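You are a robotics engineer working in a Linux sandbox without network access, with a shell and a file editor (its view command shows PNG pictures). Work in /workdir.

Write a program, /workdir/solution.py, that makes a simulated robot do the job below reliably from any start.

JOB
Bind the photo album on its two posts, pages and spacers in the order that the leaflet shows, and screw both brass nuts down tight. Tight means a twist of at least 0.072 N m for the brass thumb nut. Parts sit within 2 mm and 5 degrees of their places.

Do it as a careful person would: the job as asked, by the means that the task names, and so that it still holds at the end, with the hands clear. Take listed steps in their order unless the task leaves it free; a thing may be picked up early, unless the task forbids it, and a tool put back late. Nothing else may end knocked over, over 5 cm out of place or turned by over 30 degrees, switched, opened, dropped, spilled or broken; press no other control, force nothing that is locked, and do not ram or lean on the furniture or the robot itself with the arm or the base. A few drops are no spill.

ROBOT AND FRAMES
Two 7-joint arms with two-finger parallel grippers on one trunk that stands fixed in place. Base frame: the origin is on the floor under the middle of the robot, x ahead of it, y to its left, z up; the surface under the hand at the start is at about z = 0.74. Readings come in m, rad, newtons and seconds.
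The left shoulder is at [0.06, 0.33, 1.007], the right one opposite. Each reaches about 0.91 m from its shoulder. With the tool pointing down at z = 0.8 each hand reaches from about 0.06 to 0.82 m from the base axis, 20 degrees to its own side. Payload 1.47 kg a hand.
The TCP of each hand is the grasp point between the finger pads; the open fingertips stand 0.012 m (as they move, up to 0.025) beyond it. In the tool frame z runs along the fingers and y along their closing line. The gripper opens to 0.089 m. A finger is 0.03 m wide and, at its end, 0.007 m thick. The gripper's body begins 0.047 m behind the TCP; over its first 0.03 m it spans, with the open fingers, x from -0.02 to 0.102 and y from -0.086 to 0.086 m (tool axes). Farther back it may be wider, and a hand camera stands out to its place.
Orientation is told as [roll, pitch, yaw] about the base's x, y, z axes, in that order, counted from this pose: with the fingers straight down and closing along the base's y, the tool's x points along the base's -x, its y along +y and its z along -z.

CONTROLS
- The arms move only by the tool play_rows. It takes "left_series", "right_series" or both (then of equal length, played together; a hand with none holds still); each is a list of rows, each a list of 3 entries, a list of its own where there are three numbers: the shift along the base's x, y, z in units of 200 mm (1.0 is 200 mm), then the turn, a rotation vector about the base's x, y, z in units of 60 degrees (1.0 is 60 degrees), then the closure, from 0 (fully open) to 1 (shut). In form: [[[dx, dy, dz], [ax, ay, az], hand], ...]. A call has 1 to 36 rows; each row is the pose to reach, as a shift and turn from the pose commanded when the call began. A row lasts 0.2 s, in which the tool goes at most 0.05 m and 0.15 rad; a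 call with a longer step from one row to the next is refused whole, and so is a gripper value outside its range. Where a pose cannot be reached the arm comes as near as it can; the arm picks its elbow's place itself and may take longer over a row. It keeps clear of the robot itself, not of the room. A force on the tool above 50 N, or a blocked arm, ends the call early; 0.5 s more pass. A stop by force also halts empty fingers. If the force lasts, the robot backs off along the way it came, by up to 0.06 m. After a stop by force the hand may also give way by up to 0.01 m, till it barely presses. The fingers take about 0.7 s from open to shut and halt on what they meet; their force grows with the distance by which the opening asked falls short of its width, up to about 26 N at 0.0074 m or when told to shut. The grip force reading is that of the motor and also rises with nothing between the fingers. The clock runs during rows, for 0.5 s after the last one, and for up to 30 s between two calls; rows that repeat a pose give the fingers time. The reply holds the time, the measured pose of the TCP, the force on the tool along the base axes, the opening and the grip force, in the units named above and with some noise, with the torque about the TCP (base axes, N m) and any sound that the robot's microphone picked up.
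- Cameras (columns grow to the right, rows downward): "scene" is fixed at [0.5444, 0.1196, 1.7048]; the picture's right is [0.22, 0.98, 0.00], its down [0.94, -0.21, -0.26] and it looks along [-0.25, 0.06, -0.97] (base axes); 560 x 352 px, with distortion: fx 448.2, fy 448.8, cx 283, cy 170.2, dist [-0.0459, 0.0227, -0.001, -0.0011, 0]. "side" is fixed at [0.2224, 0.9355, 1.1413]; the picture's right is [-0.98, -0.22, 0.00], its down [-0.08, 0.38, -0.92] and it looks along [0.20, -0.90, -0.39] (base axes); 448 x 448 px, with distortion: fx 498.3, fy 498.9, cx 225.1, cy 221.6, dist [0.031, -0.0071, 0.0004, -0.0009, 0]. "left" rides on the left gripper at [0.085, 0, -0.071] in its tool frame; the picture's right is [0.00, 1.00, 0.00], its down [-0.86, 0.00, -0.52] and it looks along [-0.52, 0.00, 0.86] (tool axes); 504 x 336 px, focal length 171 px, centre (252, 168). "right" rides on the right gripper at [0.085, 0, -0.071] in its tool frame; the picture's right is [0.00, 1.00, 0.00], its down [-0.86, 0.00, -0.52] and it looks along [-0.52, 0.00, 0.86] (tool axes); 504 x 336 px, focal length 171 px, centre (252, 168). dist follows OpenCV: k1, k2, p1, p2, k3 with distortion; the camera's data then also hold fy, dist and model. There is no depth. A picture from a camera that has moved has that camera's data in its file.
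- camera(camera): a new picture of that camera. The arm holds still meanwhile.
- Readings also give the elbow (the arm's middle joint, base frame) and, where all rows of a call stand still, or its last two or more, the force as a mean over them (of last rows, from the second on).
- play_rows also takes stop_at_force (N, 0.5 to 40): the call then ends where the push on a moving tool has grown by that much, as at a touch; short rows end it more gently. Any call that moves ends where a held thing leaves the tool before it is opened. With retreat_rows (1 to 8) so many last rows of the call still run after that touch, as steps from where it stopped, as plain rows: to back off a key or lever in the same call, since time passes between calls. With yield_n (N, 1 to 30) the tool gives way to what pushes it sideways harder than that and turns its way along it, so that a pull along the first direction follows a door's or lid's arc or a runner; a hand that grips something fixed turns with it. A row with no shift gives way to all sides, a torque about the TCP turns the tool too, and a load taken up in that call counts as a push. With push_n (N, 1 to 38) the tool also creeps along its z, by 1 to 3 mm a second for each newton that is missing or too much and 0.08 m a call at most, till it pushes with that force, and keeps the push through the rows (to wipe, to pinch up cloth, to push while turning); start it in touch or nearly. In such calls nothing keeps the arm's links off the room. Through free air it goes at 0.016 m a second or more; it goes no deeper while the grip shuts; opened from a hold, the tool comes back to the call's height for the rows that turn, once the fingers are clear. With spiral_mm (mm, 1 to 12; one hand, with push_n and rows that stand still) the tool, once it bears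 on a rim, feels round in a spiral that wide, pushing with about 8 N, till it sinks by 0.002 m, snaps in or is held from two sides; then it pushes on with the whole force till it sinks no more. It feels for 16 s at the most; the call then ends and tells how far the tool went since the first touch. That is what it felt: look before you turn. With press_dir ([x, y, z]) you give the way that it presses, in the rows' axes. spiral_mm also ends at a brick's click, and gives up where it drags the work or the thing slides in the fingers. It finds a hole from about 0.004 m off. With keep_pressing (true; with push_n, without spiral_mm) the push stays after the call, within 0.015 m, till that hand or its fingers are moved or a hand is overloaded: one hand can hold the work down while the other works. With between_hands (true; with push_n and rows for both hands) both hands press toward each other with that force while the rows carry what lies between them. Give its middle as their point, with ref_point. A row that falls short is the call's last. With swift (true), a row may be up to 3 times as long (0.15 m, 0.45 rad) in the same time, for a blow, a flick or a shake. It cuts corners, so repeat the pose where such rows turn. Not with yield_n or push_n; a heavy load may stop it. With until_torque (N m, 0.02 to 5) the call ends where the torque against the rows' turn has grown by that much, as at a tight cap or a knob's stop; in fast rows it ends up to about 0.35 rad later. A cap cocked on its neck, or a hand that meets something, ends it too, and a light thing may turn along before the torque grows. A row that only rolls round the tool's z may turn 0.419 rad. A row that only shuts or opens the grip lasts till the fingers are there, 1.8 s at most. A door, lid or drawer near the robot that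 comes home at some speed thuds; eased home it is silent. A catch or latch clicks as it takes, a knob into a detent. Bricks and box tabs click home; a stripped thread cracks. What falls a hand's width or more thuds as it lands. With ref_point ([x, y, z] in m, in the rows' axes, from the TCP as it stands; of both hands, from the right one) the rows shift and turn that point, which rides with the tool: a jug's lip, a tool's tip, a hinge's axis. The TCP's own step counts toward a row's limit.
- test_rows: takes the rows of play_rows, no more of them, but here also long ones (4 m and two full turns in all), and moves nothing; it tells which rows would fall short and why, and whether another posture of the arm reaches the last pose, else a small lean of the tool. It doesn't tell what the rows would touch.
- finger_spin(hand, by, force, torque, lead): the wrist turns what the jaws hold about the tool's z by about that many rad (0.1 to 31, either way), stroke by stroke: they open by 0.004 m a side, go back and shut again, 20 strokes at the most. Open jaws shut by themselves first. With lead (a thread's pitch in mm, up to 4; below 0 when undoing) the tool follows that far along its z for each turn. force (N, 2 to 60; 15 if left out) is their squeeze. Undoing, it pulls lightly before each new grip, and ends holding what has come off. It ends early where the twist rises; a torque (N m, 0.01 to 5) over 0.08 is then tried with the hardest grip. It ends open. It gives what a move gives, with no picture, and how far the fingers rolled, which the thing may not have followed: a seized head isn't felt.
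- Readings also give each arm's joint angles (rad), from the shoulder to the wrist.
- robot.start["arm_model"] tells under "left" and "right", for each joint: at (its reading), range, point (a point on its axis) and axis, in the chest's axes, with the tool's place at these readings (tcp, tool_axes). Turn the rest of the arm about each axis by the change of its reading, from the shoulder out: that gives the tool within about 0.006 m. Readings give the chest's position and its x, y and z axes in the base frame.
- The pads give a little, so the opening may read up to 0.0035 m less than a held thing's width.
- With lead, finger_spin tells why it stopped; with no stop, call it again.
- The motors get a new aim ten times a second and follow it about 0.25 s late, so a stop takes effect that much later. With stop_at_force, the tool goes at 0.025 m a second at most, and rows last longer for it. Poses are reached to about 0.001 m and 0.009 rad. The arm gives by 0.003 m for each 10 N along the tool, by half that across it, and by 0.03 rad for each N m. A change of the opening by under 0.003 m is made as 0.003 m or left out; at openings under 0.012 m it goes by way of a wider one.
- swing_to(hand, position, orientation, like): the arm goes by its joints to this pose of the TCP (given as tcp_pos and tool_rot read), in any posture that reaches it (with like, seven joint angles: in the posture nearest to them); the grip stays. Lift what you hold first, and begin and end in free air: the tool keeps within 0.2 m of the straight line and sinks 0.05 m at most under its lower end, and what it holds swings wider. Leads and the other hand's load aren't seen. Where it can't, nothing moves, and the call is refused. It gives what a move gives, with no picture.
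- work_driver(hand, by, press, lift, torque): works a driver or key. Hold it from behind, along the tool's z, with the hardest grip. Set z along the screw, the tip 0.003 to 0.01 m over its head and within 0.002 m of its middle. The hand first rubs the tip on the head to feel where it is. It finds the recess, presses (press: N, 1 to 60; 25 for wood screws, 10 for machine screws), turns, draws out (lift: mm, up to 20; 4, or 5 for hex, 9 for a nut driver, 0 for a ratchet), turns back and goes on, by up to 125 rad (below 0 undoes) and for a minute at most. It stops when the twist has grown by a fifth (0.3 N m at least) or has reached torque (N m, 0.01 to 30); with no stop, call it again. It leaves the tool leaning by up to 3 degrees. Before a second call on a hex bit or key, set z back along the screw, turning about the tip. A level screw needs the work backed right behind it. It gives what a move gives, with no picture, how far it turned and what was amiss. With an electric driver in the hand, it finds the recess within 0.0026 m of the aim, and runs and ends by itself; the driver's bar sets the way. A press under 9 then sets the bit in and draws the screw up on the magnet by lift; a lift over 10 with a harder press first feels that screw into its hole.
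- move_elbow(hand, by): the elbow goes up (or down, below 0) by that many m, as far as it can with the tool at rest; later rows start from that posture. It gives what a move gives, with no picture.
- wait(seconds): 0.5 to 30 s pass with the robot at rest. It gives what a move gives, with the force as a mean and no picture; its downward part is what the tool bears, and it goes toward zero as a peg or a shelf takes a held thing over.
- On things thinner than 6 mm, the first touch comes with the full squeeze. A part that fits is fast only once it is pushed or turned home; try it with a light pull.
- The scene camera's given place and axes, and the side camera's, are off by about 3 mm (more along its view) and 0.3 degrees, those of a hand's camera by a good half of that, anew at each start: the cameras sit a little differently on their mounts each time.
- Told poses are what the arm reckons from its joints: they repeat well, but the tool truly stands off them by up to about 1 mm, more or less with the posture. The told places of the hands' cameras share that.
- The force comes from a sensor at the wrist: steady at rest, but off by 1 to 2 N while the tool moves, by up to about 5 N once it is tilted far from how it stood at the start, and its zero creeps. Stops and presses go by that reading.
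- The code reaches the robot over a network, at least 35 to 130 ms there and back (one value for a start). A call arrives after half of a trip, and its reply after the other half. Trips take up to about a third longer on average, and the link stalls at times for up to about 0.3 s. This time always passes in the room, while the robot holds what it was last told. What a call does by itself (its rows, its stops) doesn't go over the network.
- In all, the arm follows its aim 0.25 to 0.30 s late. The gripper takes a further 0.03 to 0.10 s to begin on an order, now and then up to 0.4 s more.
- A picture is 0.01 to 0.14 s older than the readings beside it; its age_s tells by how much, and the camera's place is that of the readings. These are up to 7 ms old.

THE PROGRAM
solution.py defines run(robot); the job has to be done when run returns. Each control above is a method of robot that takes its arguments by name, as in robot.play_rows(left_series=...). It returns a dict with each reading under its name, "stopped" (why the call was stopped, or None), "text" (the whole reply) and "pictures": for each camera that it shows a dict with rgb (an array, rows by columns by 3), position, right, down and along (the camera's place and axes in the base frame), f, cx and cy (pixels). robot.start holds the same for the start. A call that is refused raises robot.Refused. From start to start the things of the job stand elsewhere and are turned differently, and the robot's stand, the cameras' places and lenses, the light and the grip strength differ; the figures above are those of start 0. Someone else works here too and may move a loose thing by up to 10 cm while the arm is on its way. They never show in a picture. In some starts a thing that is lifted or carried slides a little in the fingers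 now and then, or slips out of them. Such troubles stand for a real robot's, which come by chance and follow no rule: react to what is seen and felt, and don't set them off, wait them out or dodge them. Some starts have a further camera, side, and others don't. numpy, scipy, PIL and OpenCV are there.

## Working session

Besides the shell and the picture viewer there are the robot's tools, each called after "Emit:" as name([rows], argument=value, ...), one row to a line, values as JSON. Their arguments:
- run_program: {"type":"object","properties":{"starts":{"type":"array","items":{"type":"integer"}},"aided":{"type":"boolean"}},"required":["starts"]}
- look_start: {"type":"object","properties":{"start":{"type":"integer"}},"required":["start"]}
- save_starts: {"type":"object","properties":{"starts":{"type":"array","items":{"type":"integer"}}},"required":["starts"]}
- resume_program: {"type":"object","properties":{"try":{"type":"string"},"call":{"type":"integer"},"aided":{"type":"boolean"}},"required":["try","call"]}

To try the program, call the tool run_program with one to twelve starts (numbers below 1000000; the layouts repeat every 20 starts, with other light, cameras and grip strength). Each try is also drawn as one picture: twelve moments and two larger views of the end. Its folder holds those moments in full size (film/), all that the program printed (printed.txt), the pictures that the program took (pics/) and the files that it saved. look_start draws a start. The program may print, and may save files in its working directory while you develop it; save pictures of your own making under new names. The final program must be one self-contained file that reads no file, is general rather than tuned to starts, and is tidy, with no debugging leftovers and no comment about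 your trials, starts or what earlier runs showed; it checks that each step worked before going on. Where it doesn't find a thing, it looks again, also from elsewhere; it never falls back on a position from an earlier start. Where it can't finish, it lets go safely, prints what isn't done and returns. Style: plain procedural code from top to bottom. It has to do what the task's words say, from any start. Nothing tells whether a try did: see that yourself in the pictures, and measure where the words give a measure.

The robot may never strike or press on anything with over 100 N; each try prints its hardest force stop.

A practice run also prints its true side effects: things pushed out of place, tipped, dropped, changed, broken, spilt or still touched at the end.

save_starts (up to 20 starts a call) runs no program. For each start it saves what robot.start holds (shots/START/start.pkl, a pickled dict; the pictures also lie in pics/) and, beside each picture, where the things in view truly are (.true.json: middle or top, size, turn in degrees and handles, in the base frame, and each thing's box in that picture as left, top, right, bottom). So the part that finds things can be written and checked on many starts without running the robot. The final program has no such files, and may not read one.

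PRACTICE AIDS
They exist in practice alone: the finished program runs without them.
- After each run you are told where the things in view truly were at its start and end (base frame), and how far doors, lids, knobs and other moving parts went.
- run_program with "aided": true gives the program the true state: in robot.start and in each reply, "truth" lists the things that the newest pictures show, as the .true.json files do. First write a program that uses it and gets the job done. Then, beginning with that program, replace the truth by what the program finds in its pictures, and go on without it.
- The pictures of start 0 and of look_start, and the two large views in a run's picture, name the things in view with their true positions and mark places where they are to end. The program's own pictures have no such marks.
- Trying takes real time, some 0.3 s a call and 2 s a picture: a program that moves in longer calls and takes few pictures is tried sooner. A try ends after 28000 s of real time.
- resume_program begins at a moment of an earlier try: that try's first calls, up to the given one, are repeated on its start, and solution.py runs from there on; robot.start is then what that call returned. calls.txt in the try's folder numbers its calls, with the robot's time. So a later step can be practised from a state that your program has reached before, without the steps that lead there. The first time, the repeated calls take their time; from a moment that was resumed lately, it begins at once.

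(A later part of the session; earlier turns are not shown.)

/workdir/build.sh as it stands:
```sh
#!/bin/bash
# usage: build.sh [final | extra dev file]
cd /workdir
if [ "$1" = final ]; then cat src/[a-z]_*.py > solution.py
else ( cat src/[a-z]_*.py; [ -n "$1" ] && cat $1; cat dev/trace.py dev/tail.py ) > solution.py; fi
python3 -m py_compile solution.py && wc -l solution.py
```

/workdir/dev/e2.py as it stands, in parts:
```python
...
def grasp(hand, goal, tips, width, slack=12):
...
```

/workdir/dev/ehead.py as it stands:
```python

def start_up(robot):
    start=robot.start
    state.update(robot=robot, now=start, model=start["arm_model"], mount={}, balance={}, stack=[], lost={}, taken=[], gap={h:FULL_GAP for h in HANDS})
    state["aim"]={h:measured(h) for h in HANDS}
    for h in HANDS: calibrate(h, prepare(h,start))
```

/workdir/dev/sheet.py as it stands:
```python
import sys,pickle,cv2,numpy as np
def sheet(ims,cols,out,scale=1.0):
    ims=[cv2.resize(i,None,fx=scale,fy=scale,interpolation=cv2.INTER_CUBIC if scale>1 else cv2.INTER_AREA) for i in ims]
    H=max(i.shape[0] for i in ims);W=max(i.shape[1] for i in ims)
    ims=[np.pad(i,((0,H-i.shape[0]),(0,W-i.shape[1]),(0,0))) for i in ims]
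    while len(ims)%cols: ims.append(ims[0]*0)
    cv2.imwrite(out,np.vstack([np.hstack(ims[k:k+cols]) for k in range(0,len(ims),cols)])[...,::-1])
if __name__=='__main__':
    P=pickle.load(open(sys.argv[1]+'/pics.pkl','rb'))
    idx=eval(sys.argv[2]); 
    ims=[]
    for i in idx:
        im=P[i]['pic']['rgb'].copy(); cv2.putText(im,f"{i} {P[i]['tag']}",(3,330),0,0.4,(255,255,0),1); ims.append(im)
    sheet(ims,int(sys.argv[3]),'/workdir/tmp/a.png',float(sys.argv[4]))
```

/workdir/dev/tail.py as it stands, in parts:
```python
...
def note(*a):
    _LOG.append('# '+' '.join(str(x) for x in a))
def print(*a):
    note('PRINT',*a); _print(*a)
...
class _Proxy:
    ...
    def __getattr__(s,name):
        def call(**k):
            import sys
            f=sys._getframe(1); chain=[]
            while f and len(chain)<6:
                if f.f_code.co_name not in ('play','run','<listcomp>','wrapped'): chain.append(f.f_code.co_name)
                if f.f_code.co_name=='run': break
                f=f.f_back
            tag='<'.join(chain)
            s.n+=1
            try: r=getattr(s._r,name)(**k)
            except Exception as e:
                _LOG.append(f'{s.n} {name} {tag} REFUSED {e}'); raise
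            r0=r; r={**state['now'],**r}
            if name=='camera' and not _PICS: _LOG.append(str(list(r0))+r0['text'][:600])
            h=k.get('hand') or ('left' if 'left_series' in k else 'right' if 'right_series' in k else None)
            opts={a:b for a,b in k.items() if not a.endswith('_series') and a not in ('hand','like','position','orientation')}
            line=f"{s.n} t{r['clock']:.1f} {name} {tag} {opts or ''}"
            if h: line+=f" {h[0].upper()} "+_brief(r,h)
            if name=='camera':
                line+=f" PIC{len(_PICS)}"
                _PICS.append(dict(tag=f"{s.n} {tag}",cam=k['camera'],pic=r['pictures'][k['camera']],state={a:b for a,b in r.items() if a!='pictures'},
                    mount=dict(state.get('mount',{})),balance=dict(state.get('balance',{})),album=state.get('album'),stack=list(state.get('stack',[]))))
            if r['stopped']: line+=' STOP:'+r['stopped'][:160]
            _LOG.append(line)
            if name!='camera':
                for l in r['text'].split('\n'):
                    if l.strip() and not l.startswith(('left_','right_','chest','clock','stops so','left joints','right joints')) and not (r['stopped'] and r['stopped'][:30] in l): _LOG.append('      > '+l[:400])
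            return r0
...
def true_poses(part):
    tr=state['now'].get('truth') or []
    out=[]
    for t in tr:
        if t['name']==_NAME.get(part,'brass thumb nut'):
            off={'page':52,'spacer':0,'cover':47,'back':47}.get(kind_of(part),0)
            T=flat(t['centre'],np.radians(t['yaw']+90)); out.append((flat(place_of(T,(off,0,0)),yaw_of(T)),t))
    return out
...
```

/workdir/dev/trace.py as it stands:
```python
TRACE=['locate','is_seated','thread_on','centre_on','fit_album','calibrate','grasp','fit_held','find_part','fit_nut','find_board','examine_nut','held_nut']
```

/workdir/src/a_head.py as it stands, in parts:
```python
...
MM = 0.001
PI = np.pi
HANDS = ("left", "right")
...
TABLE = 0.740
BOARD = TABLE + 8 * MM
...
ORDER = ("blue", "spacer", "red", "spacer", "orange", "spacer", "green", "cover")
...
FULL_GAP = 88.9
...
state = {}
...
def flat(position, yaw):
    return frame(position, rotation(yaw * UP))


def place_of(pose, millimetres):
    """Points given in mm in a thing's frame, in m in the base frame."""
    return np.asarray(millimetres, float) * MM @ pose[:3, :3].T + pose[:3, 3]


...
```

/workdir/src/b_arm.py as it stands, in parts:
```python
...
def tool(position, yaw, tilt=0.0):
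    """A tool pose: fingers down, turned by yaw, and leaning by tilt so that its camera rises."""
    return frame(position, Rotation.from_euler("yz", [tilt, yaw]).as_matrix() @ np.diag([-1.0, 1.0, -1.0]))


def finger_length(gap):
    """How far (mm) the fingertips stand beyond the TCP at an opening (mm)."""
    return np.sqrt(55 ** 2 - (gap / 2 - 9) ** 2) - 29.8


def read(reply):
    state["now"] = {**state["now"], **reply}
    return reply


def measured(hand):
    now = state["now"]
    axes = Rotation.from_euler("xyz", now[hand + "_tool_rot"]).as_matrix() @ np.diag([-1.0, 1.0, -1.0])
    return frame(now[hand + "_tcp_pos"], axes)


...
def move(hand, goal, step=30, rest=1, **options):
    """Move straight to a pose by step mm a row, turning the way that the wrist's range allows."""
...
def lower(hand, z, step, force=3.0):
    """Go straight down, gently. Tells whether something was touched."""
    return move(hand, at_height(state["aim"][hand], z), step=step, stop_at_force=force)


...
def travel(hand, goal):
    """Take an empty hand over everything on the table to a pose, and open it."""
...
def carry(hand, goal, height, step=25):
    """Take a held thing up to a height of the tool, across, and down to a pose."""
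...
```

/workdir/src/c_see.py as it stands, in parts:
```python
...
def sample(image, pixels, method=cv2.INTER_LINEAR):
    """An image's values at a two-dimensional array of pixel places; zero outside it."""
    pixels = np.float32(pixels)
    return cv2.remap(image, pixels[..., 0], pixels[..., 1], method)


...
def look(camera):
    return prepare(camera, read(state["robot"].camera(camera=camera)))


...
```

```bash
cd /workdir && for s in 4 1; do grep -E "^# (seated|find_part|fit_held|fit_album|thread|floor)|STOP" runs/011_start$s/log.txt | sed -E 's/ r\[.*STOP:stopped in/ STOP/; s/\(left hand.*//; s/\(right hand.*//; s/np.float32//g' | cut -c1-170; done; tail -3 runs/011_start4/calls.txt
```

```text
# find_part ['left', 'back'] -> [604.8, 155.3, 739.8] yaw 35.9 lean 0.0 | true [605.0, 156.6, 760.0] yaw 36.0 lean 0.0 tilt 0
21 t31.2 play_rows <genexpr><move<lower<move_album {'stop_at_force': 3.0} L p[540.4, 125.1, 779.4] STOP row 6 
# find_part ['left', 'back'] -> [540.9, 124.1, 739.9] yaw -0.1 lean 0.1 | true [541.0, 125.0, 760.0] yaw -0.0 lean 0.0 tilt 0
# find_part ['left', 'blue'] -> [654.9, 279.1, 755.9] yaw 0.1 lean 0.3 | true [655.0, 280.0, 759.0] yaw -0.0 lean 0.0 tilt 0
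# fit_held ['blue'] -> ([12.6, 0.1, 18.1] yaw 179.9 lean 0.5, 0.7955) | true [655.0, 279.0, 759.0] yaw -0.0 lean 0.0 tilt 1
# fit_held ['blue'] -> ([12.6, 0.0, 18.4] yaw -180.0 lean 1.8, 0.8409) | true [501.0, 124.1, 792.0] yaw -1.0 lean 0.0 tilt 1
# fit_album [] -> ([541.1, 124.3, 739.9] yaw -0.2 lean 0.0, 0.8333) | true [541.0, 125.0, 760.0] yaw -0.0 lean 0.0 tilt 0
44 t62.5 play_rows <genexpr><move<lower<thread_on<add_part {'stop_at_force': 3.0} L p[528.7, 124.5, 768.8] STOP row 12 
# thread_on ['left', 'blue'] -> None
# seated blue [1.2, -1.0, 3.6] yaw -0.1 lean 1.4 0.9891304347826086 [(1.0), (0.83276016)]
# find_part ['right', 'spacer'] -> [588.5, -26.4, 755.0] yaw -0.7 lean 0.4 | true [589.0, -26.0, 757.0] yaw -1.0 lean 0.0 tilt 0
# fit_held ['spacer'] -> ([0.5, -0.1, 17.2] yaw -180.0 lean 1.6, 0.9833) | true [534.0, -25.0, 757.0] yaw -1.0 lean 0.0 tilt 0
# fit_held ['spacer'] -> ([0.6, -0.0, 17.3] yaw 180.0 lean 2.7, 0.8333) | true [502.0, 125.0, 791.0] yaw -0.0 lean 0.0 tilt 0
# fit_album [] -> ([540.4, 124.3, 739.9] yaw -0.5 lean 0.0, 0.9091) | true [541.0, 125.0, 760.0] yaw -0.0 lean 0.0 tilt 0
67 t94.4 play_rows <genexpr><move<lower<thread_on<add_part {'stop_at_force': 3.0} R p[539.3, 123.9, 770.9] STOP row 11 
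# thread_on ['right', 'spacer'] -> None
# seated spacer [-0.1, 0.9, -2.1] yaw 0.2 lean 2.3 0.8362068965517241 [(0.99326956), (0.5723215)]
# find_part ['left', 'red'] -> [518.9, 389.5, 756.1] yaw 0.3 lean 0.2 | true [519.0, 390.0, 759.0] yaw -0.0 lean 0.0 tilt 0
# fit_held ['red'] -> ([12.7, 0.1, 19.3] yaw 180.0 lean 0.8, 0.9545) | true [519.0, 389.9, 759.0] yaw 1.0 lean 0.0 tilt 1
# fit_held ['red'] -> ([12.7, 0.0, 19.8] yaw -179.9 lean 0.5, 0.7955) | true [500.0, 126.0, 791.0] yaw -0.0 lean 0.0 tilt 1
# fit_album [] -> ([540.9, 123.8, 739.9] yaw -0.1 lean 0.0, 0.7576) | true [541.0, 125.0, 760.0] yaw -0.0 lean 0.0 tilt 0
# thread_on ['left', 'red'] -> None
# seated red [1.2, -0.7, 1.9] yaw -0.0 lean 1.3 0.9891304347826086 [(0.9848216), (0.9380533)]
# find_part ['right', 'spacer'] -> [533.7, -25.8, 755.4] yaw -0.6 lean 0.6 | true [534.0, -25.0, 757.0] yaw -1.0 lean 0.0 tilt 0
# fit_held ['spacer'] -> ([-0.5, -0.1, 17.7] yaw 179.9 lean 1.1, 0.9833) | true [534.0, -25.0, 759.0] yaw -0.0 lean 0.0 tilt 1
# fit_held ['spacer'] -> ([-0.5, -0.0, 18.0] yaw -180.0 lean 0.8, 0.8) | true [501.0, 125.0, 792.0] yaw -0.0 lean 0.0 tilt 1
# fit_album [] -> ([540.5, 124.3, 739.9] yaw -0.3 lean 0.0, 0.8333) | true [541.0, 125.0, 760.0] yaw -0.0 lean 0.0 tilt 0
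113 t159.8 play_rows <genexpr><move<lower<thread_on<add_part {'stop_at_force': 3.0} R p[541.2, 123.9, 789.0] STOP row 3 
# thread_on ['right', 'spacer'] -> None
# seated spacer [0.4, -0.7, -0.7] yaw 0.2 lean 1.8 0.7758620689655172 [(0.94369984), (0.5381302)]
# find_part ['left', 'orange'] -> [654.0, 389.4, 754.8] yaw 0.0 lean 0.7 | true [655.0, 390.0, 759.0] yaw -0.0 lean 0.0 tilt 0
# fit_held ['orange'] -> ([12.4, 0.1, 19.9] yaw 179.9 lean 1.1, 0.8182) | true [655.0, 390.0, 759.0] yaw -0.0 lean 0.0 tilt 1
# fit_held ['orange'] -> ([12.5, 0.0, 19.0] yaw 180.0 lean 1.1, 0.7727) | true [501.0, 125.1, 793.0] yaw -1.0 lean 0.0 tilt 1
# fit_album [] -> ([540.7, 123.8, 739.9] yaw -0.7 lean 0.0, 0.7879) | true [541.0, 125.0, 760.0] yaw -0.0 lean 0.0 tilt 0
# thread_on ['left', 'orange'] -> None
# seated orange [1.7, -0.1, 0.8] yaw 0.2 lean 1.7 0.717391304347826 [(0.9954083), (0.9106091)]
# find_part ['right', 'spacer'] -> [643.6, -26.6, 754.6] yaw -0.7 lean 0.3 | true [644.0, -26.0, 757.0] yaw -1.0 lean 0.0 tilt 0
# fit_held ['spacer'] -> ([0.1, -0.1, 17.8] yaw 180.0 lean 0.3, 0.95) | true [541.0, 124.0, 755.0] yaw -1.0 lean 0.0 tilt 0
# fit_held ['spacer'] -> ([0.1, -0.1, 17.5] yaw 180.0 lean 0.9, 0.8333) | true [502.0, 125.0, 791.0] yaw -1.0 lean 0.0 tilt 1
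# fit_album [] -> ([540.6, 124.3, 739.9] yaw -0.6 lean 0.0, 0.9394) | true [541.0, 124.2, 760.0] yaw -1.0 lean 0.0 tilt 0
# thread_on ['right', 'spacer'] -> None
# seated spacer [1.7, -0.3, 1.1] yaw 0.2 lean 0.4 0.7155172413793104 [(0.98708963), (0.47778422)]
# find_part ['left', 'green'] -> [518.8, 279.4, 755.9] yaw 0.1 lean 0.1 | true [519.0, 280.0, 759.0] yaw -0.0 lean 0.0 tilt 0
# fit_held ['green'] -> ([12.3, 0.1, 19.1] yaw 180.0 lean 0.2, 0.8864) | true [519.0, 280.0, 759.0] yaw -0.0 lean 0.0 tilt 0
# fit_held ['green'] -> ([12.3, 0.0, 19.0] yaw -180.0 lean 0.4, 0.7727) | true [500.0, 126.0, 792.0] yaw -0.0 lean 0.0 tilt 0
# fit_album [] -> ([541.5, 124.0, 739.9] yaw -0.1 lean 0.0, 0.7879) | true [541.0, 124.2, 760.0] yaw -1.0 lean 0.0 tilt 0
# thread_on ['left', 'green'] -> None
# seated green [-0.0, -0.2, 1.9] yaw 0.3 lean 1.5 0.9782608695652174 [(1.0), (0.93139625)]
# find_part ['right', 'cover'] -> [644.6, -141.7, 754.4] yaw -0.7 lean 0.4 | true [645.0, -141.8, 756.0] yaw -1.0 lean 0.0 tilt 0
# fit_held ['cover'] -> ([11.4, -0.1, 17.3] yaw -179.9 lean 0.9, 0.9451) | true [645.0, -141.0, 757.0] yaw -0.0 lean 0.0 tilt 1
# fit_held ['cover'] -> ([11.6, -0.1, 17.8] yaw -180.0 lean 0.8, 1) | true [502.0, 125.0, 793.0] yaw -0.0 lean 0.0 tilt 0
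# fit_album [] -> ([540.8, 124.2, 739.9] yaw -1.4 lean 0.0, 0.6818) | true [541.0, 124.2, 760.0] yaw -1.0 lean 0.0 tilt 0
# thread_on ['right', 'cover'] -> None
# seated cover [-0.5, 0.6, -1.2] yaw 0.6 lean 0.6 0.8111111111111111 [(1.0), (0.3723908)]
# find_part ['left', 'back'] -> [454.0, 24.1, 738.6] yaw -102.7 lean 0.1 | true [454.4, 24.2, 760.0] yaw -103.0 lean 0.0 tilt 0
27 t46.0 play_rows <genexpr><move<lower<move_album {'stop_at_force': 3.0} L p[440.6, 74.8, 779.2] STOP row 7 
# find_part ['left', 'back'] -> [440.3, 74.8, 738.4] yaw -0.4 lean 0.2 | true [441.0, 75.0, 760.0] yaw -0.0 lean 0.0 tilt 0
# find_part ['left', 'blue'] -> [554.6, 229.8, 755.3] yaw -0.0 lean 0.3 | true [555.0, 230.0, 759.0] yaw -0.0 lean 0.0 tilt 0
# fit_held ['blue'] -> ([12.0, -0.1, 17.5] yaw 180.0 lean 1.0, 0.9773) | true [555.0, 230.0, 759.0] yaw -0.0 lean 0.0 tilt 1
# fit_held ['blue'] -> ([12.2, 0.0, 17.8] yaw 180.0 lean 0.8, 0.8409) | true [402.0, 76.0, 790.0] yaw -0.0 lean 0.0 tilt 0
# fit_album [] -> ([440.7, 74.9, 739.8] yaw -0.6 lean 0.0, 0.8636) | true [441.0, 75.0, 760.0] yaw -0.0 lean 0.0 tilt 0
50 t78.7 play_rows <genexpr><move<lower<thread_on<add_part {'stop_at_force': 3.0} L p[429.1, 74.8, 768.6] STOP row 12 
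# thread_on ['left', 'blue'] -> None
# seated blue [1.7, 0.2, 3.8] yaw 0.9 lean 1.6 0.9239130434782609 [(0.86283237), (0.80638015)]
# find_part ['right', 'spacer'] -> [426.1, -77.1, 754.9] yaw 0.5 lean 0.3 | true [425.0, -77.0, 757.0] yaw -0.0 lean 0.0 tilt 0
# fit_held ['spacer'] -> ([-0.0, 0.1, 17.9] yaw -180.0 lean 0.2, 0.9) | true [426.0, -77.0, 758.0] yaw 1.0 lean 0.0 tilt 1
# fit_held ['spacer'] -> ([-0.0, 0.0, 17.7] yaw -180.0 lean 1.0, 0.8667) | true [400.0, 75.0, 790.0] yaw -1.0 lean 0.0 tilt 1
# fit_album [] -> ([441.5, 74.9, 739.9] yaw -0.3 lean 0.0, 0.9848) | true [441.0, 75.0, 760.0] yaw -0.0 lean 0.0 tilt 0
73 t112.8 play_rows <genexpr><move<lower<thread_on<add_part {'stop_at_force': 3.0} R p[441.5, 75.4, 769.9] STOP row 11 
# thread_on ['right', 'spacer'] -> None
# seated spacer [1.0, 0.2, 0.9] yaw 1.2 lean 1.7 0.7586206896551724 [(0.96902174), (0.88294125)]
# find_part ['left', 'red'] -> [418.7, 339.8, 754.6] yaw -0.1 lean 0.5 | true [419.0, 340.0, 759.0] yaw -0.0 lean 0.0 tilt 0
# fit_held ['red'] -> ([10.9, 0.0, 18.5] yaw -180.0 lean 0.9, 0.9091) | true [419.0, 340.0, 759.0] yaw -0.0 lean 0.0 tilt 0
# fit_held ['red'] -> ([10.9, 0.0, 18.4] yaw -180.0 lean 1.9, 0.6818) | true [403.0, 75.0, 792.0] yaw -0.0 lean 0.0 tilt 1
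# fit_album [] -> ([440.6, 75.0, 739.9] yaw -0.5 lean 0.0, 0.803) | true [441.0, 75.0, 760.0] yaw -0.0 lean 0.0 tilt 0
96 t148.4 play_rows <genexpr><move<lower<thread_on<add_part {'stop_at_force': 3.0} L p[431.4, 75.3, 774.2] STOP row 10 
# thread_on ['left', 'red'] -> None
# seated red [3.0, -0.5, 2.3] yaw -0.3 lean 1.1 0.9565217391304348 [(0.68804556), (0.9907881)]
# find_part ['right', 'spacer'] -> [481.3, -76.9, 755.9] yaw 0.5 lean 0.6 | true [480.0, -77.0, 757.0] yaw -0.0 lean 0.0 tilt 0
# fit_held ['spacer'] -> ([0.0, 0.1, 18.9] yaw 180.0 lean 0.4, 0.9333) | true [443.0, 75.0, 750.0] yaw -0.0 lean 0.0 tilt 0
# fit_held ['spacer'] -> ([-0.1, 0.0, 18.4] yaw 180.0 lean 0.6, 0.7667) | true [400.0, 75.0, 791.0] yaw -1.0 lean 0.0 tilt 0
# fit_album [] -> ([442.5, 75.2, 739.9] yaw -0.5 lean 0.0, 0.8485) | true [442.0, 74.2, 760.0] yaw -1.0 lean 0.0 tilt 0
# thread_on ['right', 'spacer'] -> None
# seated spacer [2.3, -0.1, 3.0] yaw 0.0 lean 1.0 0.6810344827586207 [(0.86229825), (0.7160485)]
# find_part ['left', 'orange'] -> [554.6, 339.8, 754.8] yaw -0.1 lean 0.1 | true [555.0, 340.0, 759.0] yaw -0.0 lean 0.0 tilt 0
# fit_held ['orange'] -> ([10.4, -0.0, 17.3] yaw -180.0 lean 1.4, 0.8864) | true [555.0, 340.0, 759.0] yaw -0.0 lean 0.0 tilt 1
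# fit_held ['orange'] -> ([10.5, 0.0, 17.7] yaw 180.0 lean 1.5, 0.7955) | true [404.0, 75.1, 792.0] yaw -1.0 lean 0.0 tilt 1
# fit_album [] -> ([441.9, 74.7, 740.0] yaw -0.7 lean 0.0, 0.7424) | true [442.0, 74.2, 760.0] yaw -1.0 lean 0.0 tilt 0
141 t214.9 play_rows <genexpr><move<lower<thread_on<add_part {'stop_at_force': 3.0} L p[432.3, 74.5, 795.7] STOP row 7 
144 t219.2 play_rows <genexpr><move<lower<thread_on<add_part {'stop_at_force': 3.0} L p[433.6, 74.9, 796.6] STOP row 7 
148 t226.4 play_rows <genexpr><move<lower<thread_on<add_part {'stop_at_force': 3.0} L p[431.7, 74.2, 778.3] STOP row 7 
# thread_on ['left', 'orange'] -> None
# seated orange [2.1, -0.5, 0.3] yaw -0.0 lean 1.5 0.717391304347826 [(0.93942416), (1.0)]
# find_part ['right', 'spacer'] -> [536.1, -76.6, 755.2] yaw 0.4 lean 0.7 | true [535.0, -77.0, 757.0] yaw -0.0 lean 0.0 tilt 0
# fit_held ['spacer'] -> ([0.0, 0.1, 18.6] yaw -180.0 lean 1.4, 0.9667) | true [443.0, 75.0, 755.0] yaw -1.0 lean 0.0 tilt 0
# fit_held ['spacer'] -> ([0.0, 0.0, 18.9] yaw 180.0 lean 0.6, 0.7333) | true [401.0, 75.0, 791.0] yaw -1.0 lean 0.0 tilt 1
# fit_album [] -> ([442.8, 74.8, 740.0] yaw -0.2 lean 0.0, 0.9091) | true [442.0, 74.2, 760.0] yaw -1.0 lean 0.0 tilt 0
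# thread_on ['right', 'spacer'] -> None
# seated spacer [-0.1, -0.0, 0.7] yaw -0.2 lean 1.2 0.7844827586206896 [(0.9924418), (0.97419906)]
# find_part ['left', 'green'] -> [418.4, 229.8, 755.1] yaw -0.0 lean 0.3 | true [419.0, 230.0, 759.0] yaw -0.0 lean 0.0 tilt 0
# fit_held ['green'] -> ([10.1, 0.0, 18.1] yaw 180.0 lean 1.6, 0.9545) | true [419.0, 230.0, 759.0] yaw -0.0 lean 0.0 tilt 1
# fit_held ['green'] -> ([10.1, -0.0, 18.1] yaw 180.0 lean 1.6, 0.9091) | true [405.0, 74.1, 791.0] yaw -1.0 lean 0.0 tilt 1
# fit_album [] -> ([441.8, 75.0, 740.0] yaw -0.5 lean 0.0, 0.697) | true [442.0, 74.2, 760.0] yaw -1.0 lean 0.0 tilt 0
193 t292.0 play_rows <genexpr><move<lower<thread_on<add_part {'stop_at_force': 3.0} L p[433.3, 74.2, 796.8] STOP row 7 
196 t296.5 play_rows <genexpr><move<lower<thread_on<add_part {'stop_at_force': 3.0} L p[434.6, 74.1, 796.8] STOP row 8 
200 t302.8 play_rows <genexpr><move<lower<thread_on<add_part {'stop_at_force': 3.0} L p[432.9, 73.9, 788.6] STOP row 4 
# thread_on ['left', 'green'] -> None
# seated green [1.8, -1.0, 2.1] yaw -0.5 lean 0.1 0.9239130434782609 [(0.8801848), (0.97077715)]
# find_part ['right', 'cover'] -> [538.8, -191.8, 754.9] yaw 0.5 lean 0.2 | true [538.0, -192.0, 756.0] yaw -0.0 lean 0.0 tilt 0
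# fit_held ['cover'] -> ([11.7, 0.3, 17.6] yaw 179.6 lean 0.6, 0.8681) | true [538.0, -192.0, 756.0] yaw -0.0 lean 0.0 tilt 0
# fit_held ['cover'] -> ([11.9, 0.3, 18.2] yaw 179.6 lean 0.5, 0.978) | true [401.0, 75.2, 793.0] yaw -1.0 lean 0.0 tilt 0
# fit_album [] -> ([443.4, 74.9, 739.9] yaw -0.3 lean 0.0, 0.7273) | true [443.0, 74.2, 760.0] yaw -1.0 lean 0.0 tilt 0
# thread_on ['right', 'cover'] -> None
# seated cover [-0.9, -0.4, 0.8] yaw -0.6 lean 1.5 0.8888888888888888 [(1.0), (0.89729214)]
211 298.2 s camera
212 301.6 s play_rows
213 301.7 s camera
```

```bash
cd /workdir && grep -n -A24 "find_part \['left', 'green'\]" runs/011_start1/log.txt | cut -c1-220 | sed 's/<genexpr><//'; cat dev/ehead.py > dev/e2.py; cat >> dev/e2.py <<'EOF'

def resume_up(robot):
    start=robot.start
    note(list(start))
    state.update(robot=robot, now=dict(start), mount={}, balance={}, stack=list(ORDER), lost={}, taken=[], gap={h:FULL_GAP for h in HANDS})
    state['model']=start.get('arm_model')
    state["aim"]={h:measured(h) for h in HANDS}

def run(robot):
    resume_up(robot)
    h='right'
    look('scene')
    album=flat([0.5408,0.1242,TABLE],0)
    nut=np.array([0.475,-0.070,BOARD])
    travel(h,tool([nut[0]-0.045,nut[1],0.81],PI)); look(h)
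    grasp(h,tool([nut[0],nut[1],BOARD+0.003+finger_length(15)*MM],PI),15,12)
    look(h)
    z=state['aim'][h][2,3]+0.003+(TABLE+0.040-BOARD)
    post=place_of(album,(0,-18,0))
    carry(h,tool([post[0]-0.04,post[1],z+0.004],PI),z+0.004); look(h)
    move(h,tool([post[0],post[1],z],PI),step=10); look(h)
    t=lower(h,z-0.012,1); look(h)
    print('touch',t,(z-0.003-measured(h)[2,3])*1e3)
    for k in range(5):
        r=read(robot.finger_spin(hand=h,by=12.0,force=15,lead=0.8,torque=0.05))
        print(r['text'][:700].split('left_tcp')[0],r['stopped'],r['right_tcp_pos'],r['right_width'])
        look(h); print([t[1] for t in true_poses('nut')],true_poses('back')[0][1]['yaw'])
EOF
./build.sh dev/e2.py
```

```text
256:# find_part ['left', 'green'] -> [418.4, 229.8, 755.1] yaw -0.0 lean 0.3 | true [419.0, 230.0, 759.0] yaw -0.0 lean 0.0 tilt 0
257-# locate ['green'] -> (left, [418.4, 229.8, 755.1] yaw -0.0 lean 0.3)
258-183 t276.8 play_rows move<grasp<pick_part<add_part  L p[408.2, 229.3, 819.3] r[0.002, 0.004, -3.139] F[-0.4, 0.1, -0.1] T[-0.03, -0.06, 0.0] w65.9 g0.1 j3=-0.16 j7=0.30
259-184 t278.2 play_rows move<grasp<pick_part<add_part  L p[408.3, 229.6, 785.2] r[0.002, 0.004, -3.14] F[-0.3, -0.1, -0.1] T[0.0, -0.05, 0.01] w65.9 g0.1 j3=-0.15 j7=0.28
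260-185 t280.5 play_rows move<lower<grasp<pick_part<add_part {'stop_at_force': 3.0} L p[408.3, 229.9, 773.2] r[0.002, 0.004, -3.139] F[-0.3, 0.1, -0.1] T[-0.02, -0.04, 0.0] w65.9 g0.0 j3=-0.15 j7=0.27
261-186 t281.9 play_rows set_gap<grasp<pick_part<add_part  L p[408.3, 230.0, 773.2] r[0.002, 0.004, -3.139] F[-0.3, 0.0, 0.0] T[-0.01, -0.05, 0.0] w58.9 g0.0 j3=-0.15 j7=0.27
262-187 t283.9 play_rows set_gap<grasp<pick_part<add_part  L p[408.3, 229.9, 773.3] r[0.002, 0.004, -3.139] F[-0.4, 0.0, -0.2] T[0.01, -0.04, 0.0] w56.0 g27.3 j3=-0.15 j7=0.27
263-# grasp ['left'] -> None
264-188 t283.9 camera look<pick_part<add_part {'camera': 'left'} PIC46
265-# fit_held ['green'] -> ([10.1, 0.0, 18.1] yaw 180.0 lean 1.6, 0.9545) | true [419.0, 230.0, 759.0] yaw -0.0 lean 0.0 tilt 1
266-189 t285.7 play_rows move<rise<carry<thread_on<add_part  L p[408.5, 229.6, 806.5] r[0.002, 0.004, -3.139] F[-0.3, 0.1, -0.5] T[-0.03, -0.05, 0.0] w56.0 g27.8 j3=-0.15 j7=0.29
267-190 t288.2 play_rows move<carry<thread_on<add_part  L p[394.1, 74.0, 806.1] r[-0.018, 0.021, 3.138] F[-0.4, 0.0, -0.4] T[-0.01, -0.06, 0.0] w56.0 g27.4 j3=0.05 j7=0.71
268-191 t288.2 camera look<thread_on<add_part {'camera': 'left'} PIC47
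269-# fit_held ['green'] -> ([10.1, -0.0, 18.1] yaw 180.0 lean 1.6, 0.9091) | true [405.0, 74.1, 791.0] yaw -1.0 lean 0.0 tilt 1
270-# fit_album [] -> ([441.8, 75.0, 740.0] yaw -0.5 lean 0.0, 0.697) | true [442.0, 74.2, 760.0] yaw -1.0 lean 0.0 tilt 0
271-192 t290.0 play_rows move<thread_on<add_part  L p[432.8, 74.5, 801.4] r[-0.019, 0.021, 3.138] F[-0.5, -0.1, -0.3] T[0.0, -0.06, 0.0] w56.0 g27.3 j3=-0.04 j7=0.63
272-193 t292.0 play_rows move<lower<thread_on<add_part {'stop_at_force': 3.0} L p[433.3, 74.2, 796.8] r[-0.018, 0.021, 3.138] F[-0.8, 0.2, 0.2] T[-0.02, -0.09, 0.0] w56.0 g27.0 j3=-0.04 j7=0.63 STOP:stopped in 
273-194 t293.2 play_rows move<rise<thread_on<add_part  L p[433.0, 74.7, 803.6] r[-0.018, 0.021, 3.138] F[-0.5, -0.1, -0.3] T[0.01, -0.08, 0.0] w56.0 g27.1 j3=-0.04 j7=0.63
274-195 t294.3 play_rows move<thread_on<add_part  L p[434.5, 74.0, 801.7] r[-0.018, 0.021, 3.138] F[-0.5, -0.3, -0.4] T[0.03, -0.08, 0.0] w56.0 g27.7 j3=-0.04 j7=0.63
275-196 t296.5 play_rows move<lower<thread_on<add_part {'stop_at_force': 3.0} L p[434.6, 74.1, 796.8] r[-0.016, 0.025, 3.136] F[-0.4, -0.2, 0.5] T[0.01, -0.08, 0.0] w56.0 g27.2 j3=-0.04 j7=0.63 STOP:stopped in 
276-197 t297.8 play_rows move<rise<thread_on<add_part  L p[433.8, 74.5, 803.5] r[-0.016, 0.025, 3.136] F[-0.4, -0.2, -0.2] T[0.03, -0.05, 0.0] w56.0 g27.2 j3=-0.04 j7=0.63
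277-198 t298.8 play_rows move<thread_on<add_part  L p[431.6, 74.5, 801.4] r[-0.016, 0.025, 3.136] F[-0.5, -0.1, -0.4] T[0.01, -0.07, 0.0] w56.0 g26.9 j3=-0.04 j7=0.63
278-199 t301.4 play_rows move<lower<thread_on<add_part {'stop_at_force': 3.0} L p[432.3, 74.2, 792.0] r[-0.016, 0.025, 3.136] F[-0.4, -0.1, -0.3] T[0.0, -0.07, 0.0] w56.0 g27.1 j3=-0.04 j7=0.63
279-200 t302.8 play_rows move<lower<thread_on<add_part {'stop_at_force': 3.0} L p[432.9, 73.9, 788.6] r[-0.016, 0.025, 3.136] F[-0.5, 0.2, 0.1] T[-0.01, -0.06, 0.0] w56.0 g27.6 j3=-0.04 j7=0.63 STOP:stopped in 
280-201 t304.2 play_rows set_gap<let_go<thread_on<add_part  L p[432.9, 73.9, 788.6] r[-0.016, 0.025, 3.136] F[-0.4, 0.0, -0.2] T[0.0, -0.06, 0.0] w65.9 g0.2 j3=-0.04 j7=0.63
927 solution.py
```

Emit:
resume_program(try="runs/011_start4", call=212, aided=true)

```text
start 4: the program ran to its end; ended at 313 s after 9 calls; force stops 0; side effects: none; picture: runs/012_start4/film.png
truly, at the start (base frame, m): album back middle [0.567, 0.129, 0.76], turned -54.0 degrees; lake page middle [0.603, 0.28, 0.759], turned -90.0 degrees; spacer strip middle [0.644, -0.026, 0.757], turned -91.0 degrees; poppies page middle [0.467, 0.39, 0.759], turned -90.0 degrees; spacer strip middle [0.589, -0.026, 0.757], turned -91.0 degrees; sunset page middle [0.603, 0.39, 0.759], turned -90.0 degrees; spacer strip middle [0.534, -0.025, 0.757], turned -91.0 degrees; daisies page middle [0.467, 0.28, 0.759], turned -90.0 degrees; album cover middle [0.598, -0.141, 0.756], turned -91.0 degrees; brass thumb nut middle [0.403, -0.121, 0.747], turned -81.0 degrees; brass thumb nut middle [0.475, -0.07, 0.754], turned -179.0 degrees; album cover board middle [0.554, -0.086, 0.748], turned -91.0 degrees;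 album page board middle [0.54, 0.335, 0.748], turned -90.0 degrees; cardboard base middle [0.55, -0.3, 0.745], turned 95.0 degrees; photo album leaflet middle [0.855, 0.218, 0.873], turned -103.0 degrees
truly, at the end (base frame, m): album back middle [0.494, 0.125, 0.76], turned -90.0 degrees; lake page middle [0.49, 0.125, 0.749], turned -90.0 degrees; spacer strip middle [0.542, 0.125, 0.761], turned -90.0 degrees; poppies page middle [0.49, 0.124, 0.754], turned -90.0 degrees; spacer strip middle [0.541, 0.125, 0.75], turned -90.0 degrees; sunset page middle [0.489, 0.126, 0.76], turned -90.0 degrees; spacer strip middle [0.542, 0.124, 0.755], turned -90.0 degrees; daisies page middle [0.489, 0.125, 0.765], turned -90.0 degrees; album cover middle [0.495, 0.126, 0.768], turned -91.0 degrees; brass thumb nut middle [0.403, -0.121, 0.747], turned -81.0 degrees; brass thumb nut middle [0.436, -0.12, 0.754], turned -162.0 degrees; album cover board middle [0.554, -0.086, 0.748], turned -91.0 degrees; cardboard base middle [0.55, -0.3, 0.745], turned 95.0 degrees; album page board middle [0.54, 0.335, 0.748], turned -90.0 degrees
Traceback (most recent call last):
  File "solution.py", line 922, in run
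    try: _run(_Proxy(robot))
         ~~~~^^^^^^^^^^^^^^^
  File "solution.py", line 828, in run
    grasp(h,tool([nut[0],nut[1],BOARD+0.003+finger_length(15)*MM],PI),15,12)
    ~~~~~^^^^^^^^^^^^^^^^^^^^^^^^^^^^^^^^^^^^^^^^^^^^^^^^^^^^^^^^^^^^^^^^^^^
  File "solution.py", line 906, in wrapped
    try: r=fn(*a,**k)
           ~~^^^^^^^^
  File "solution.py", line 308, in grasp
    raise Failed("the fingers missed what they were to take")
<run_path>.Failed: the fingers missed what they were to take

clock 313 cpu 0 pics 2
```

```bash
cd /workdir && cut -c1-200 runs/012_start4/log.txt | head -20; python3 dev/sheet.py runs/012_start4 "[0,1]" 2 1.5; python3 - <<'EOF'
s=open('/workdir/dev/tail.py').read()
s=s.replace('''            if name=='camera':
                line''','''            if name=='play_rows' and not r['stopped']:
                g=state['aim'][h][:3,3]+np.array(k[h+'_series'][-1][0])*0.2; line+=f" E{((np.array(r[h+'_tcp_pos'])-g)*1e3).round(1).tolist()}"
            if name=='camera':
                line''').replace("'<listcomp>',","'<listcomp>','<genexpr>',")
open('/workdir/dev/tail.py','w').write(s)
EOF
grep -E "play_rows|swing" runs/011_start1/log.txt | grep " L p" | grep -E "move<travel|grasp<pick|STOP|swing" | sed 's/<genexpr><//; s/F\[.*j3/j3/' | cut -c1-150 | head -70
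```

```text
# ['stopped', 'text', 'clock', 'left_tcp_pos', 'left_tool_rot', 'left_ft_force', 'left_wrist_torque', 'left_width', 'left_grasp_force', 'left_joint angles', 'left_elbow', 'right_tcp_pos', 'right_tool_
['stopped', 'text', 'taken', 'truth', 'pictures']taken
1 t301.6 camera look {'camera': 'scene'} PIC0
2 t304.2 play_rows <genexpr><move<travel  R p[430.2, -71.8, 825.4] r[-0.007, -0.002, -3.142] F[-0.7, -0.2, 0.1] T[0.03, -0.11, -0.01] w88.4 g0.2 j3=-0.41 j7=0.52
3 t306.2 play_rows <genexpr><move<travel  R p[429.8, -70.7, 810.3] r[-0.005, -0.002, -3.14] F[-0.6, 0.4, 0.1] T[-0.06, -0.08, 0.0] w88.4 g0.0 j3=-0.47 j7=0.48
4 t306.2 camera look {'camera': 'right'} PIC1
5 t307.2 play_rows <genexpr><move<grasp  R p[474.4, -70.3, 810.2] r[-0.005, -0.005, -3.141] F[-0.1, 0.0, 0.2] T[0.02, -0.01, -0.01] w27.3 g0.1 j3=-0.45 j7=0.39
6 t308.4 play_rows <genexpr><move<grasp  R p[474.3, -70.9, 788.7] r[-0.005, -0.003, -3.141] F[-0.4, 0.2, 0.3] T[-0.02, -0.07, -0.01] w27.3 g0.1 j3=-0.43 j7=0.37
7 t310.6 play_rows <genexpr><move<lower<grasp {'stop_at_force': 3.0} R p[474.2, -70.8, 776.4] r[-0.005, -0.003, -3.141] F[-0.4, -0.1, 0.2] T[0.03, -0.06, -0.01] w27.3 g0.1 j3=-0.41 j7=0.36
8 t311.9 play_rows set_gap<grasp  R p[474.2, -70.8, 776.4] r[-0.005, -0.003, -3.141] F[-0.6, 0.1, 0.0] T[-0.01, -0.09, -0.01] w18.5 g0.0 j3=-0.41 j7=0.36
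9 t313.3 play_rows set_gap<grasp  R p[474.2, -70.8, 776.4] r[-0.005, -0.003, -3.141] F[-0.6, 0.0, 0.1] T[0.0, -0.08, 0.0] w6.8 g0.0 j3=-0.41 j7=0.36
# grasp ['right'] FAILED the fingers missed what they were to take
Traceback (most recent call last):
  File "solution.py", line 922, in run
    try: _run(_Proxy(robot))
         ~~~~^^^^^^^^^^^^^^^
  File "solution.py", line 828, in run
    grasp(h,tool([nut[0],nut[1],BOARD+0.003+finger_length(15)*MM],PI),15,12)
    ~~~~~^^^^^^^^^^^^^^^^^^^^^^^^^^^^^^^^^^^^^^^^^^^^^^^^^^^^^^^^^^^^^^^^^^^
  File "solution.py", line 906, in wrapped
1 t4.6 swing_to swing<survey  L p[440.1, 319.7, 980.4] r[0.002, 0.3, 3.14] j3=0.00 j7=0.03
9 t17.7 play_rows move<travel<centre_on<find_part<locate  L p[462.1, 59.9, 839.4] r[0.0, 0.0, -1.832] j3=0.53 j7=2.04
11 t20.2 swing_to swing<travel<centre_on<find_part<locate  L p[462.3, 59.4, 875.3] r[-0.002, -0.002, -1.834] j3=0.00 j7=1.90
12 t21.7 play_rows move<travel<centre_on<find_part<locate  L p[462.1, 59.4, 840.1] r[-0.002, -0.002, -1.834] j3=0.01 j7=1.90
14 t26.6 play_rows move<travel<centre_on<find_part<locate  L p[468.0, 81.1, 839.9] r[-0.005, 0.002, 1.719] j3=0.29 j7=-0.81
15 t28.3 play_rows move<travel<centre_on<find_part<locate  L p[468.9, 85.1, 839.5] r[-0.002, -0.002, 1.311] j3=0.34 j7=-1.22
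27 t46.0 play_rows move<lower<move_album {'stop_at_force': 3.0} L p[440.6, 74.8, 779.2] r[0.003, 0.0, 3.138] j3=0.09 j7=0.62 STOP:stopped in row 7 (le
30 t50.3 play_rows move<travel<centre_on<find_part  L p[380.6, 75.1, 839.5] r[0.003, 0.002, 3.138] j3=0.14 j7=0.67
35 t56.6 play_rows move<travel<centre_on<find_part<locate  L p[498.2, 233.2, 840.1] r[0.003, 0.0, 3.136] j3=-0.05 j7=0.20
39 t60.1 play_rows move<grasp<pick_part<add_part  L p[543.2, 230.4, 820.2] r[0.003, 0.0, 3.136] j3=-0.05 j7=0.18
40 t61.6 play_rows move<grasp<pick_part<add_part  L p[542.5, 229.7, 785.5] r[0.003, 0.0, 3.135] j3=-0.05 j7=0.17
41 t63.8 play_rows move<lower<grasp<pick_part<add_part {'stop_at_force': 3.0} L p[542.6, 229.8, 773.2] r[0.003, 0.0, 3.135] j3=-0.04 j7=0.17
42 t65.2 play_rows set_gap<grasp<pick_part<add_part  L p[542.6, 229.8, 773.2] r[0.003, 0.0, 3.135] j3=-0.04 j7=0.17
43 t66.7 play_rows set_gap<grasp<pick_part<add_part  L p[542.6, 229.8, 773.3] r[0.003, 0.0, 3.136] j3=-0.04 j7=0.17
50 t78.7 play_rows move<lower<thread_on<add_part {'stop_at_force': 3.0} L p[429.1, 74.8, 768.6] r[0.007, 0.016, 3.129] j3=0.09 j7=0.64 STOP:stopped in
53 t83.1 play_rows move<travel<is_seated<add_part  L p[431.1, 74.7, 829.7] r[0.004, 0.004, 3.129] j3=0.10 j7=0.61
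55 t84.6 play_rows move<travel<is_seated<add_part  L p[386.3, 75.5, 829.7] r[0.004, 0.004, 3.129] j3=0.13 j7=0.66
81 t126.3 play_rows move<travel<centre_on<find_part<locate  L p[360.7, 339.1, 840.1] r[0.006, 0.003, -3.142] j3=-0.21 j7=0.05
85 t129.1 play_rows move<grasp<pick_part<add_part  L p[408.3, 339.5, 820.1] r[0.007, 0.001, -3.14] j3=-0.23 j7=0.00
86 t130.6 play_rows move<grasp<pick_part<add_part  L p[407.8, 339.8, 785.3] r[0.005, 0.004, -3.142] j3=-0.24 j7=-0.03
87 t132.8 play_rows move<lower<grasp<pick_part<add_part {'stop_at_force': 3.0} L p[407.5, 340.1, 772.2] r[0.005, 0.004, -3.142] j3=-0.23 j7=-0.05
88 t134.3 play_rows set_gap<grasp<pick_part<add_part  L p[407.7, 340.0, 773.5] r[0.005, 0.004, -3.142] j3=-0.23 j7=-0.05
89 t136.3 play_rows set_gap<grasp<pick_part<add_part  L p[407.8, 340.0, 773.5] r[0.007, 0.002, -3.141] j3=-0.23 j7=-0.05
96 t148.4 play_rows move<lower<thread_on<add_part {'stop_at_force': 3.0} L p[431.4, 75.3, 774.2] r[0.036, 0.008, 3.133] j3=0.11 j7=0.58 STOP:stopped i
99 t152.8 play_rows move<travel<is_seated<add_part  L p[432.2, 74.7, 829.6] r[0.007, 0.012, 3.133] j3=0.12 j7=0.61
101 t154.3 play_rows move<travel<is_seated<add_part  L p[387.0, 75.5, 829.5] r[0.007, 0.012, 3.133] j3=0.15 j7=0.66
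127 t195.3 play_rows move<travel<centre_on<find_part<locate  L p[496.3, 339.9, 839.6] r[0.003, 0.01, 3.14] j3=-0.25 j7=-0.05
131 t198.7 play_rows move<grasp<pick_part<add_part  L p[543.8, 339.8, 820.2] r[0.003, 0.01, 3.14] j3=-0.23 j7=-0.09
132 t200.2 play_rows move<grasp<pick_part<add_part  L p[543.4, 339.8, 784.7] r[0.003, 0.009, 3.14] j3=-0.26 j7=-0.14
133 t202.4 play_rows move<lower<grasp<pick_part<add_part {'stop_at_force': 3.0} L p[544.0, 339.5, 772.5] r[0.003, 0.009, 3.14] j3=-0.25 j7=-0.15
134 t203.9 play_rows set_gap<grasp<pick_part<add_part  L p[544.0, 339.5, 772.6] r[0.003, 0.01, 3.14] j3=-0.25 j7=-0.15
135 t205.8 play_rows set_gap<grasp<pick_part<add_part  L p[544.0, 339.5, 772.7] r[0.003, 0.01, 3.14] j3=-0.25 j7=-0.15
141 t214.9 play_rows move<lower<thread_on<add_part {'stop_at_force': 3.0} L p[432.3, 74.5, 795.7] r[-0.014, 0.024, 3.133] j3=-0.03 j7=0.63 STOP:stoppe
144 t219.2 play_rows move<lower<thread_on<add_part {'stop_at_force': 3.0} L p[433.6, 74.9, 796.6] r[-0.012, 0.024, 3.133] j3=-0.03 j7=0.62 STOP:stoppe
148 t226.4 play_rows move<lower<thread_on<add_part {'stop_at_force': 3.0} L p[431.7, 74.2, 778.3] r[-0.014, 0.024, 3.133] j3=-0.03 j7=0.63 STOP:stoppe
151 t230.5 play_rows move<travel<is_seated<add_part  L p[433.2, 74.1, 829.7] r[0.007, 0.005, 3.133] j3=-0.02 j7=0.58
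153 t231.9 play_rows move<travel<is_seated<add_part  L p[388.9, 75.6, 829.6] r[0.007, 0.007, 3.133] j3=0.01 j7=0.65
179 t273.3 play_rows move<travel<centre_on<find_part<locate  L p[361.8, 229.4, 839.1] r[0.003, 0.004, -3.139] j3=-0.13 j7=0.37
183 t276.8 play_rows move<grasp<pick_part<add_part  L p[408.2, 229.3, 819.3] r[0.002, 0.004, -3.139] j3=-0.16 j7=0.30
184 t278.2 play_rows move<grasp<pick_part<add_part  L p[408.3, 229.6, 785.2] r[0.002, 0.004, -3.14] j3=-0.15 j7=0.28
185 t280.5 play_rows move<lower<grasp<pick_part<add_part {'stop_at_force': 3.0} L p[408.3, 229.9, 773.2] r[0.002, 0.004, -3.139] j3=-0.15 j7=0.27
186 t281.9 play_rows set_gap<grasp<pick_part<add_part  L p[408.3, 230.0, 773.2] r[0.002, 0.004, -3.139] j3=-0.15 j7=0.27
187 t283.9 play_rows set_gap<grasp<pick_part<add_part  L p[408.3, 229.9, 773.3] r[0.002, 0.004, -3.139] j3=-0.15 j7=0.27
193 t292.0 play_rows move<lower<thread_on<add_part {'stop_at_force': 3.0} L p[433.3, 74.2, 796.8] r[-0.018, 0.021, 3.138] j3=-0.04 j7=0.63 STOP:stoppe
196 t296.5 play_rows move<lower<thread_on<add_part {'stop_at_force': 3.0} L p[434.6, 74.1, 796.8] r[-0.016, 0.025, 3.136] j3=-0.04 j7=0.63 STOP:stoppe
200 t302.8 play_rows move<lower<thread_on<add_part {'stop_at_force': 3.0} L p[432.9, 73.9, 788.6] r[-0.016, 0.025, 3.136] j3=-0.04 j7=0.63 STOP:stoppe
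203 t306.9 play_rows move<travel<is_seated<add_part  L p[434.1, 74.5, 830.5] r[0.007, 0.005, 3.136] j3=-0.04 j7=0.58
205 t308.5 play_rows move<travel<is_seated<add_part  L p[388.9, 75.2, 830.0] r[0.007, 0.007, 3.136] j3=-0.01 j7=0.65
```

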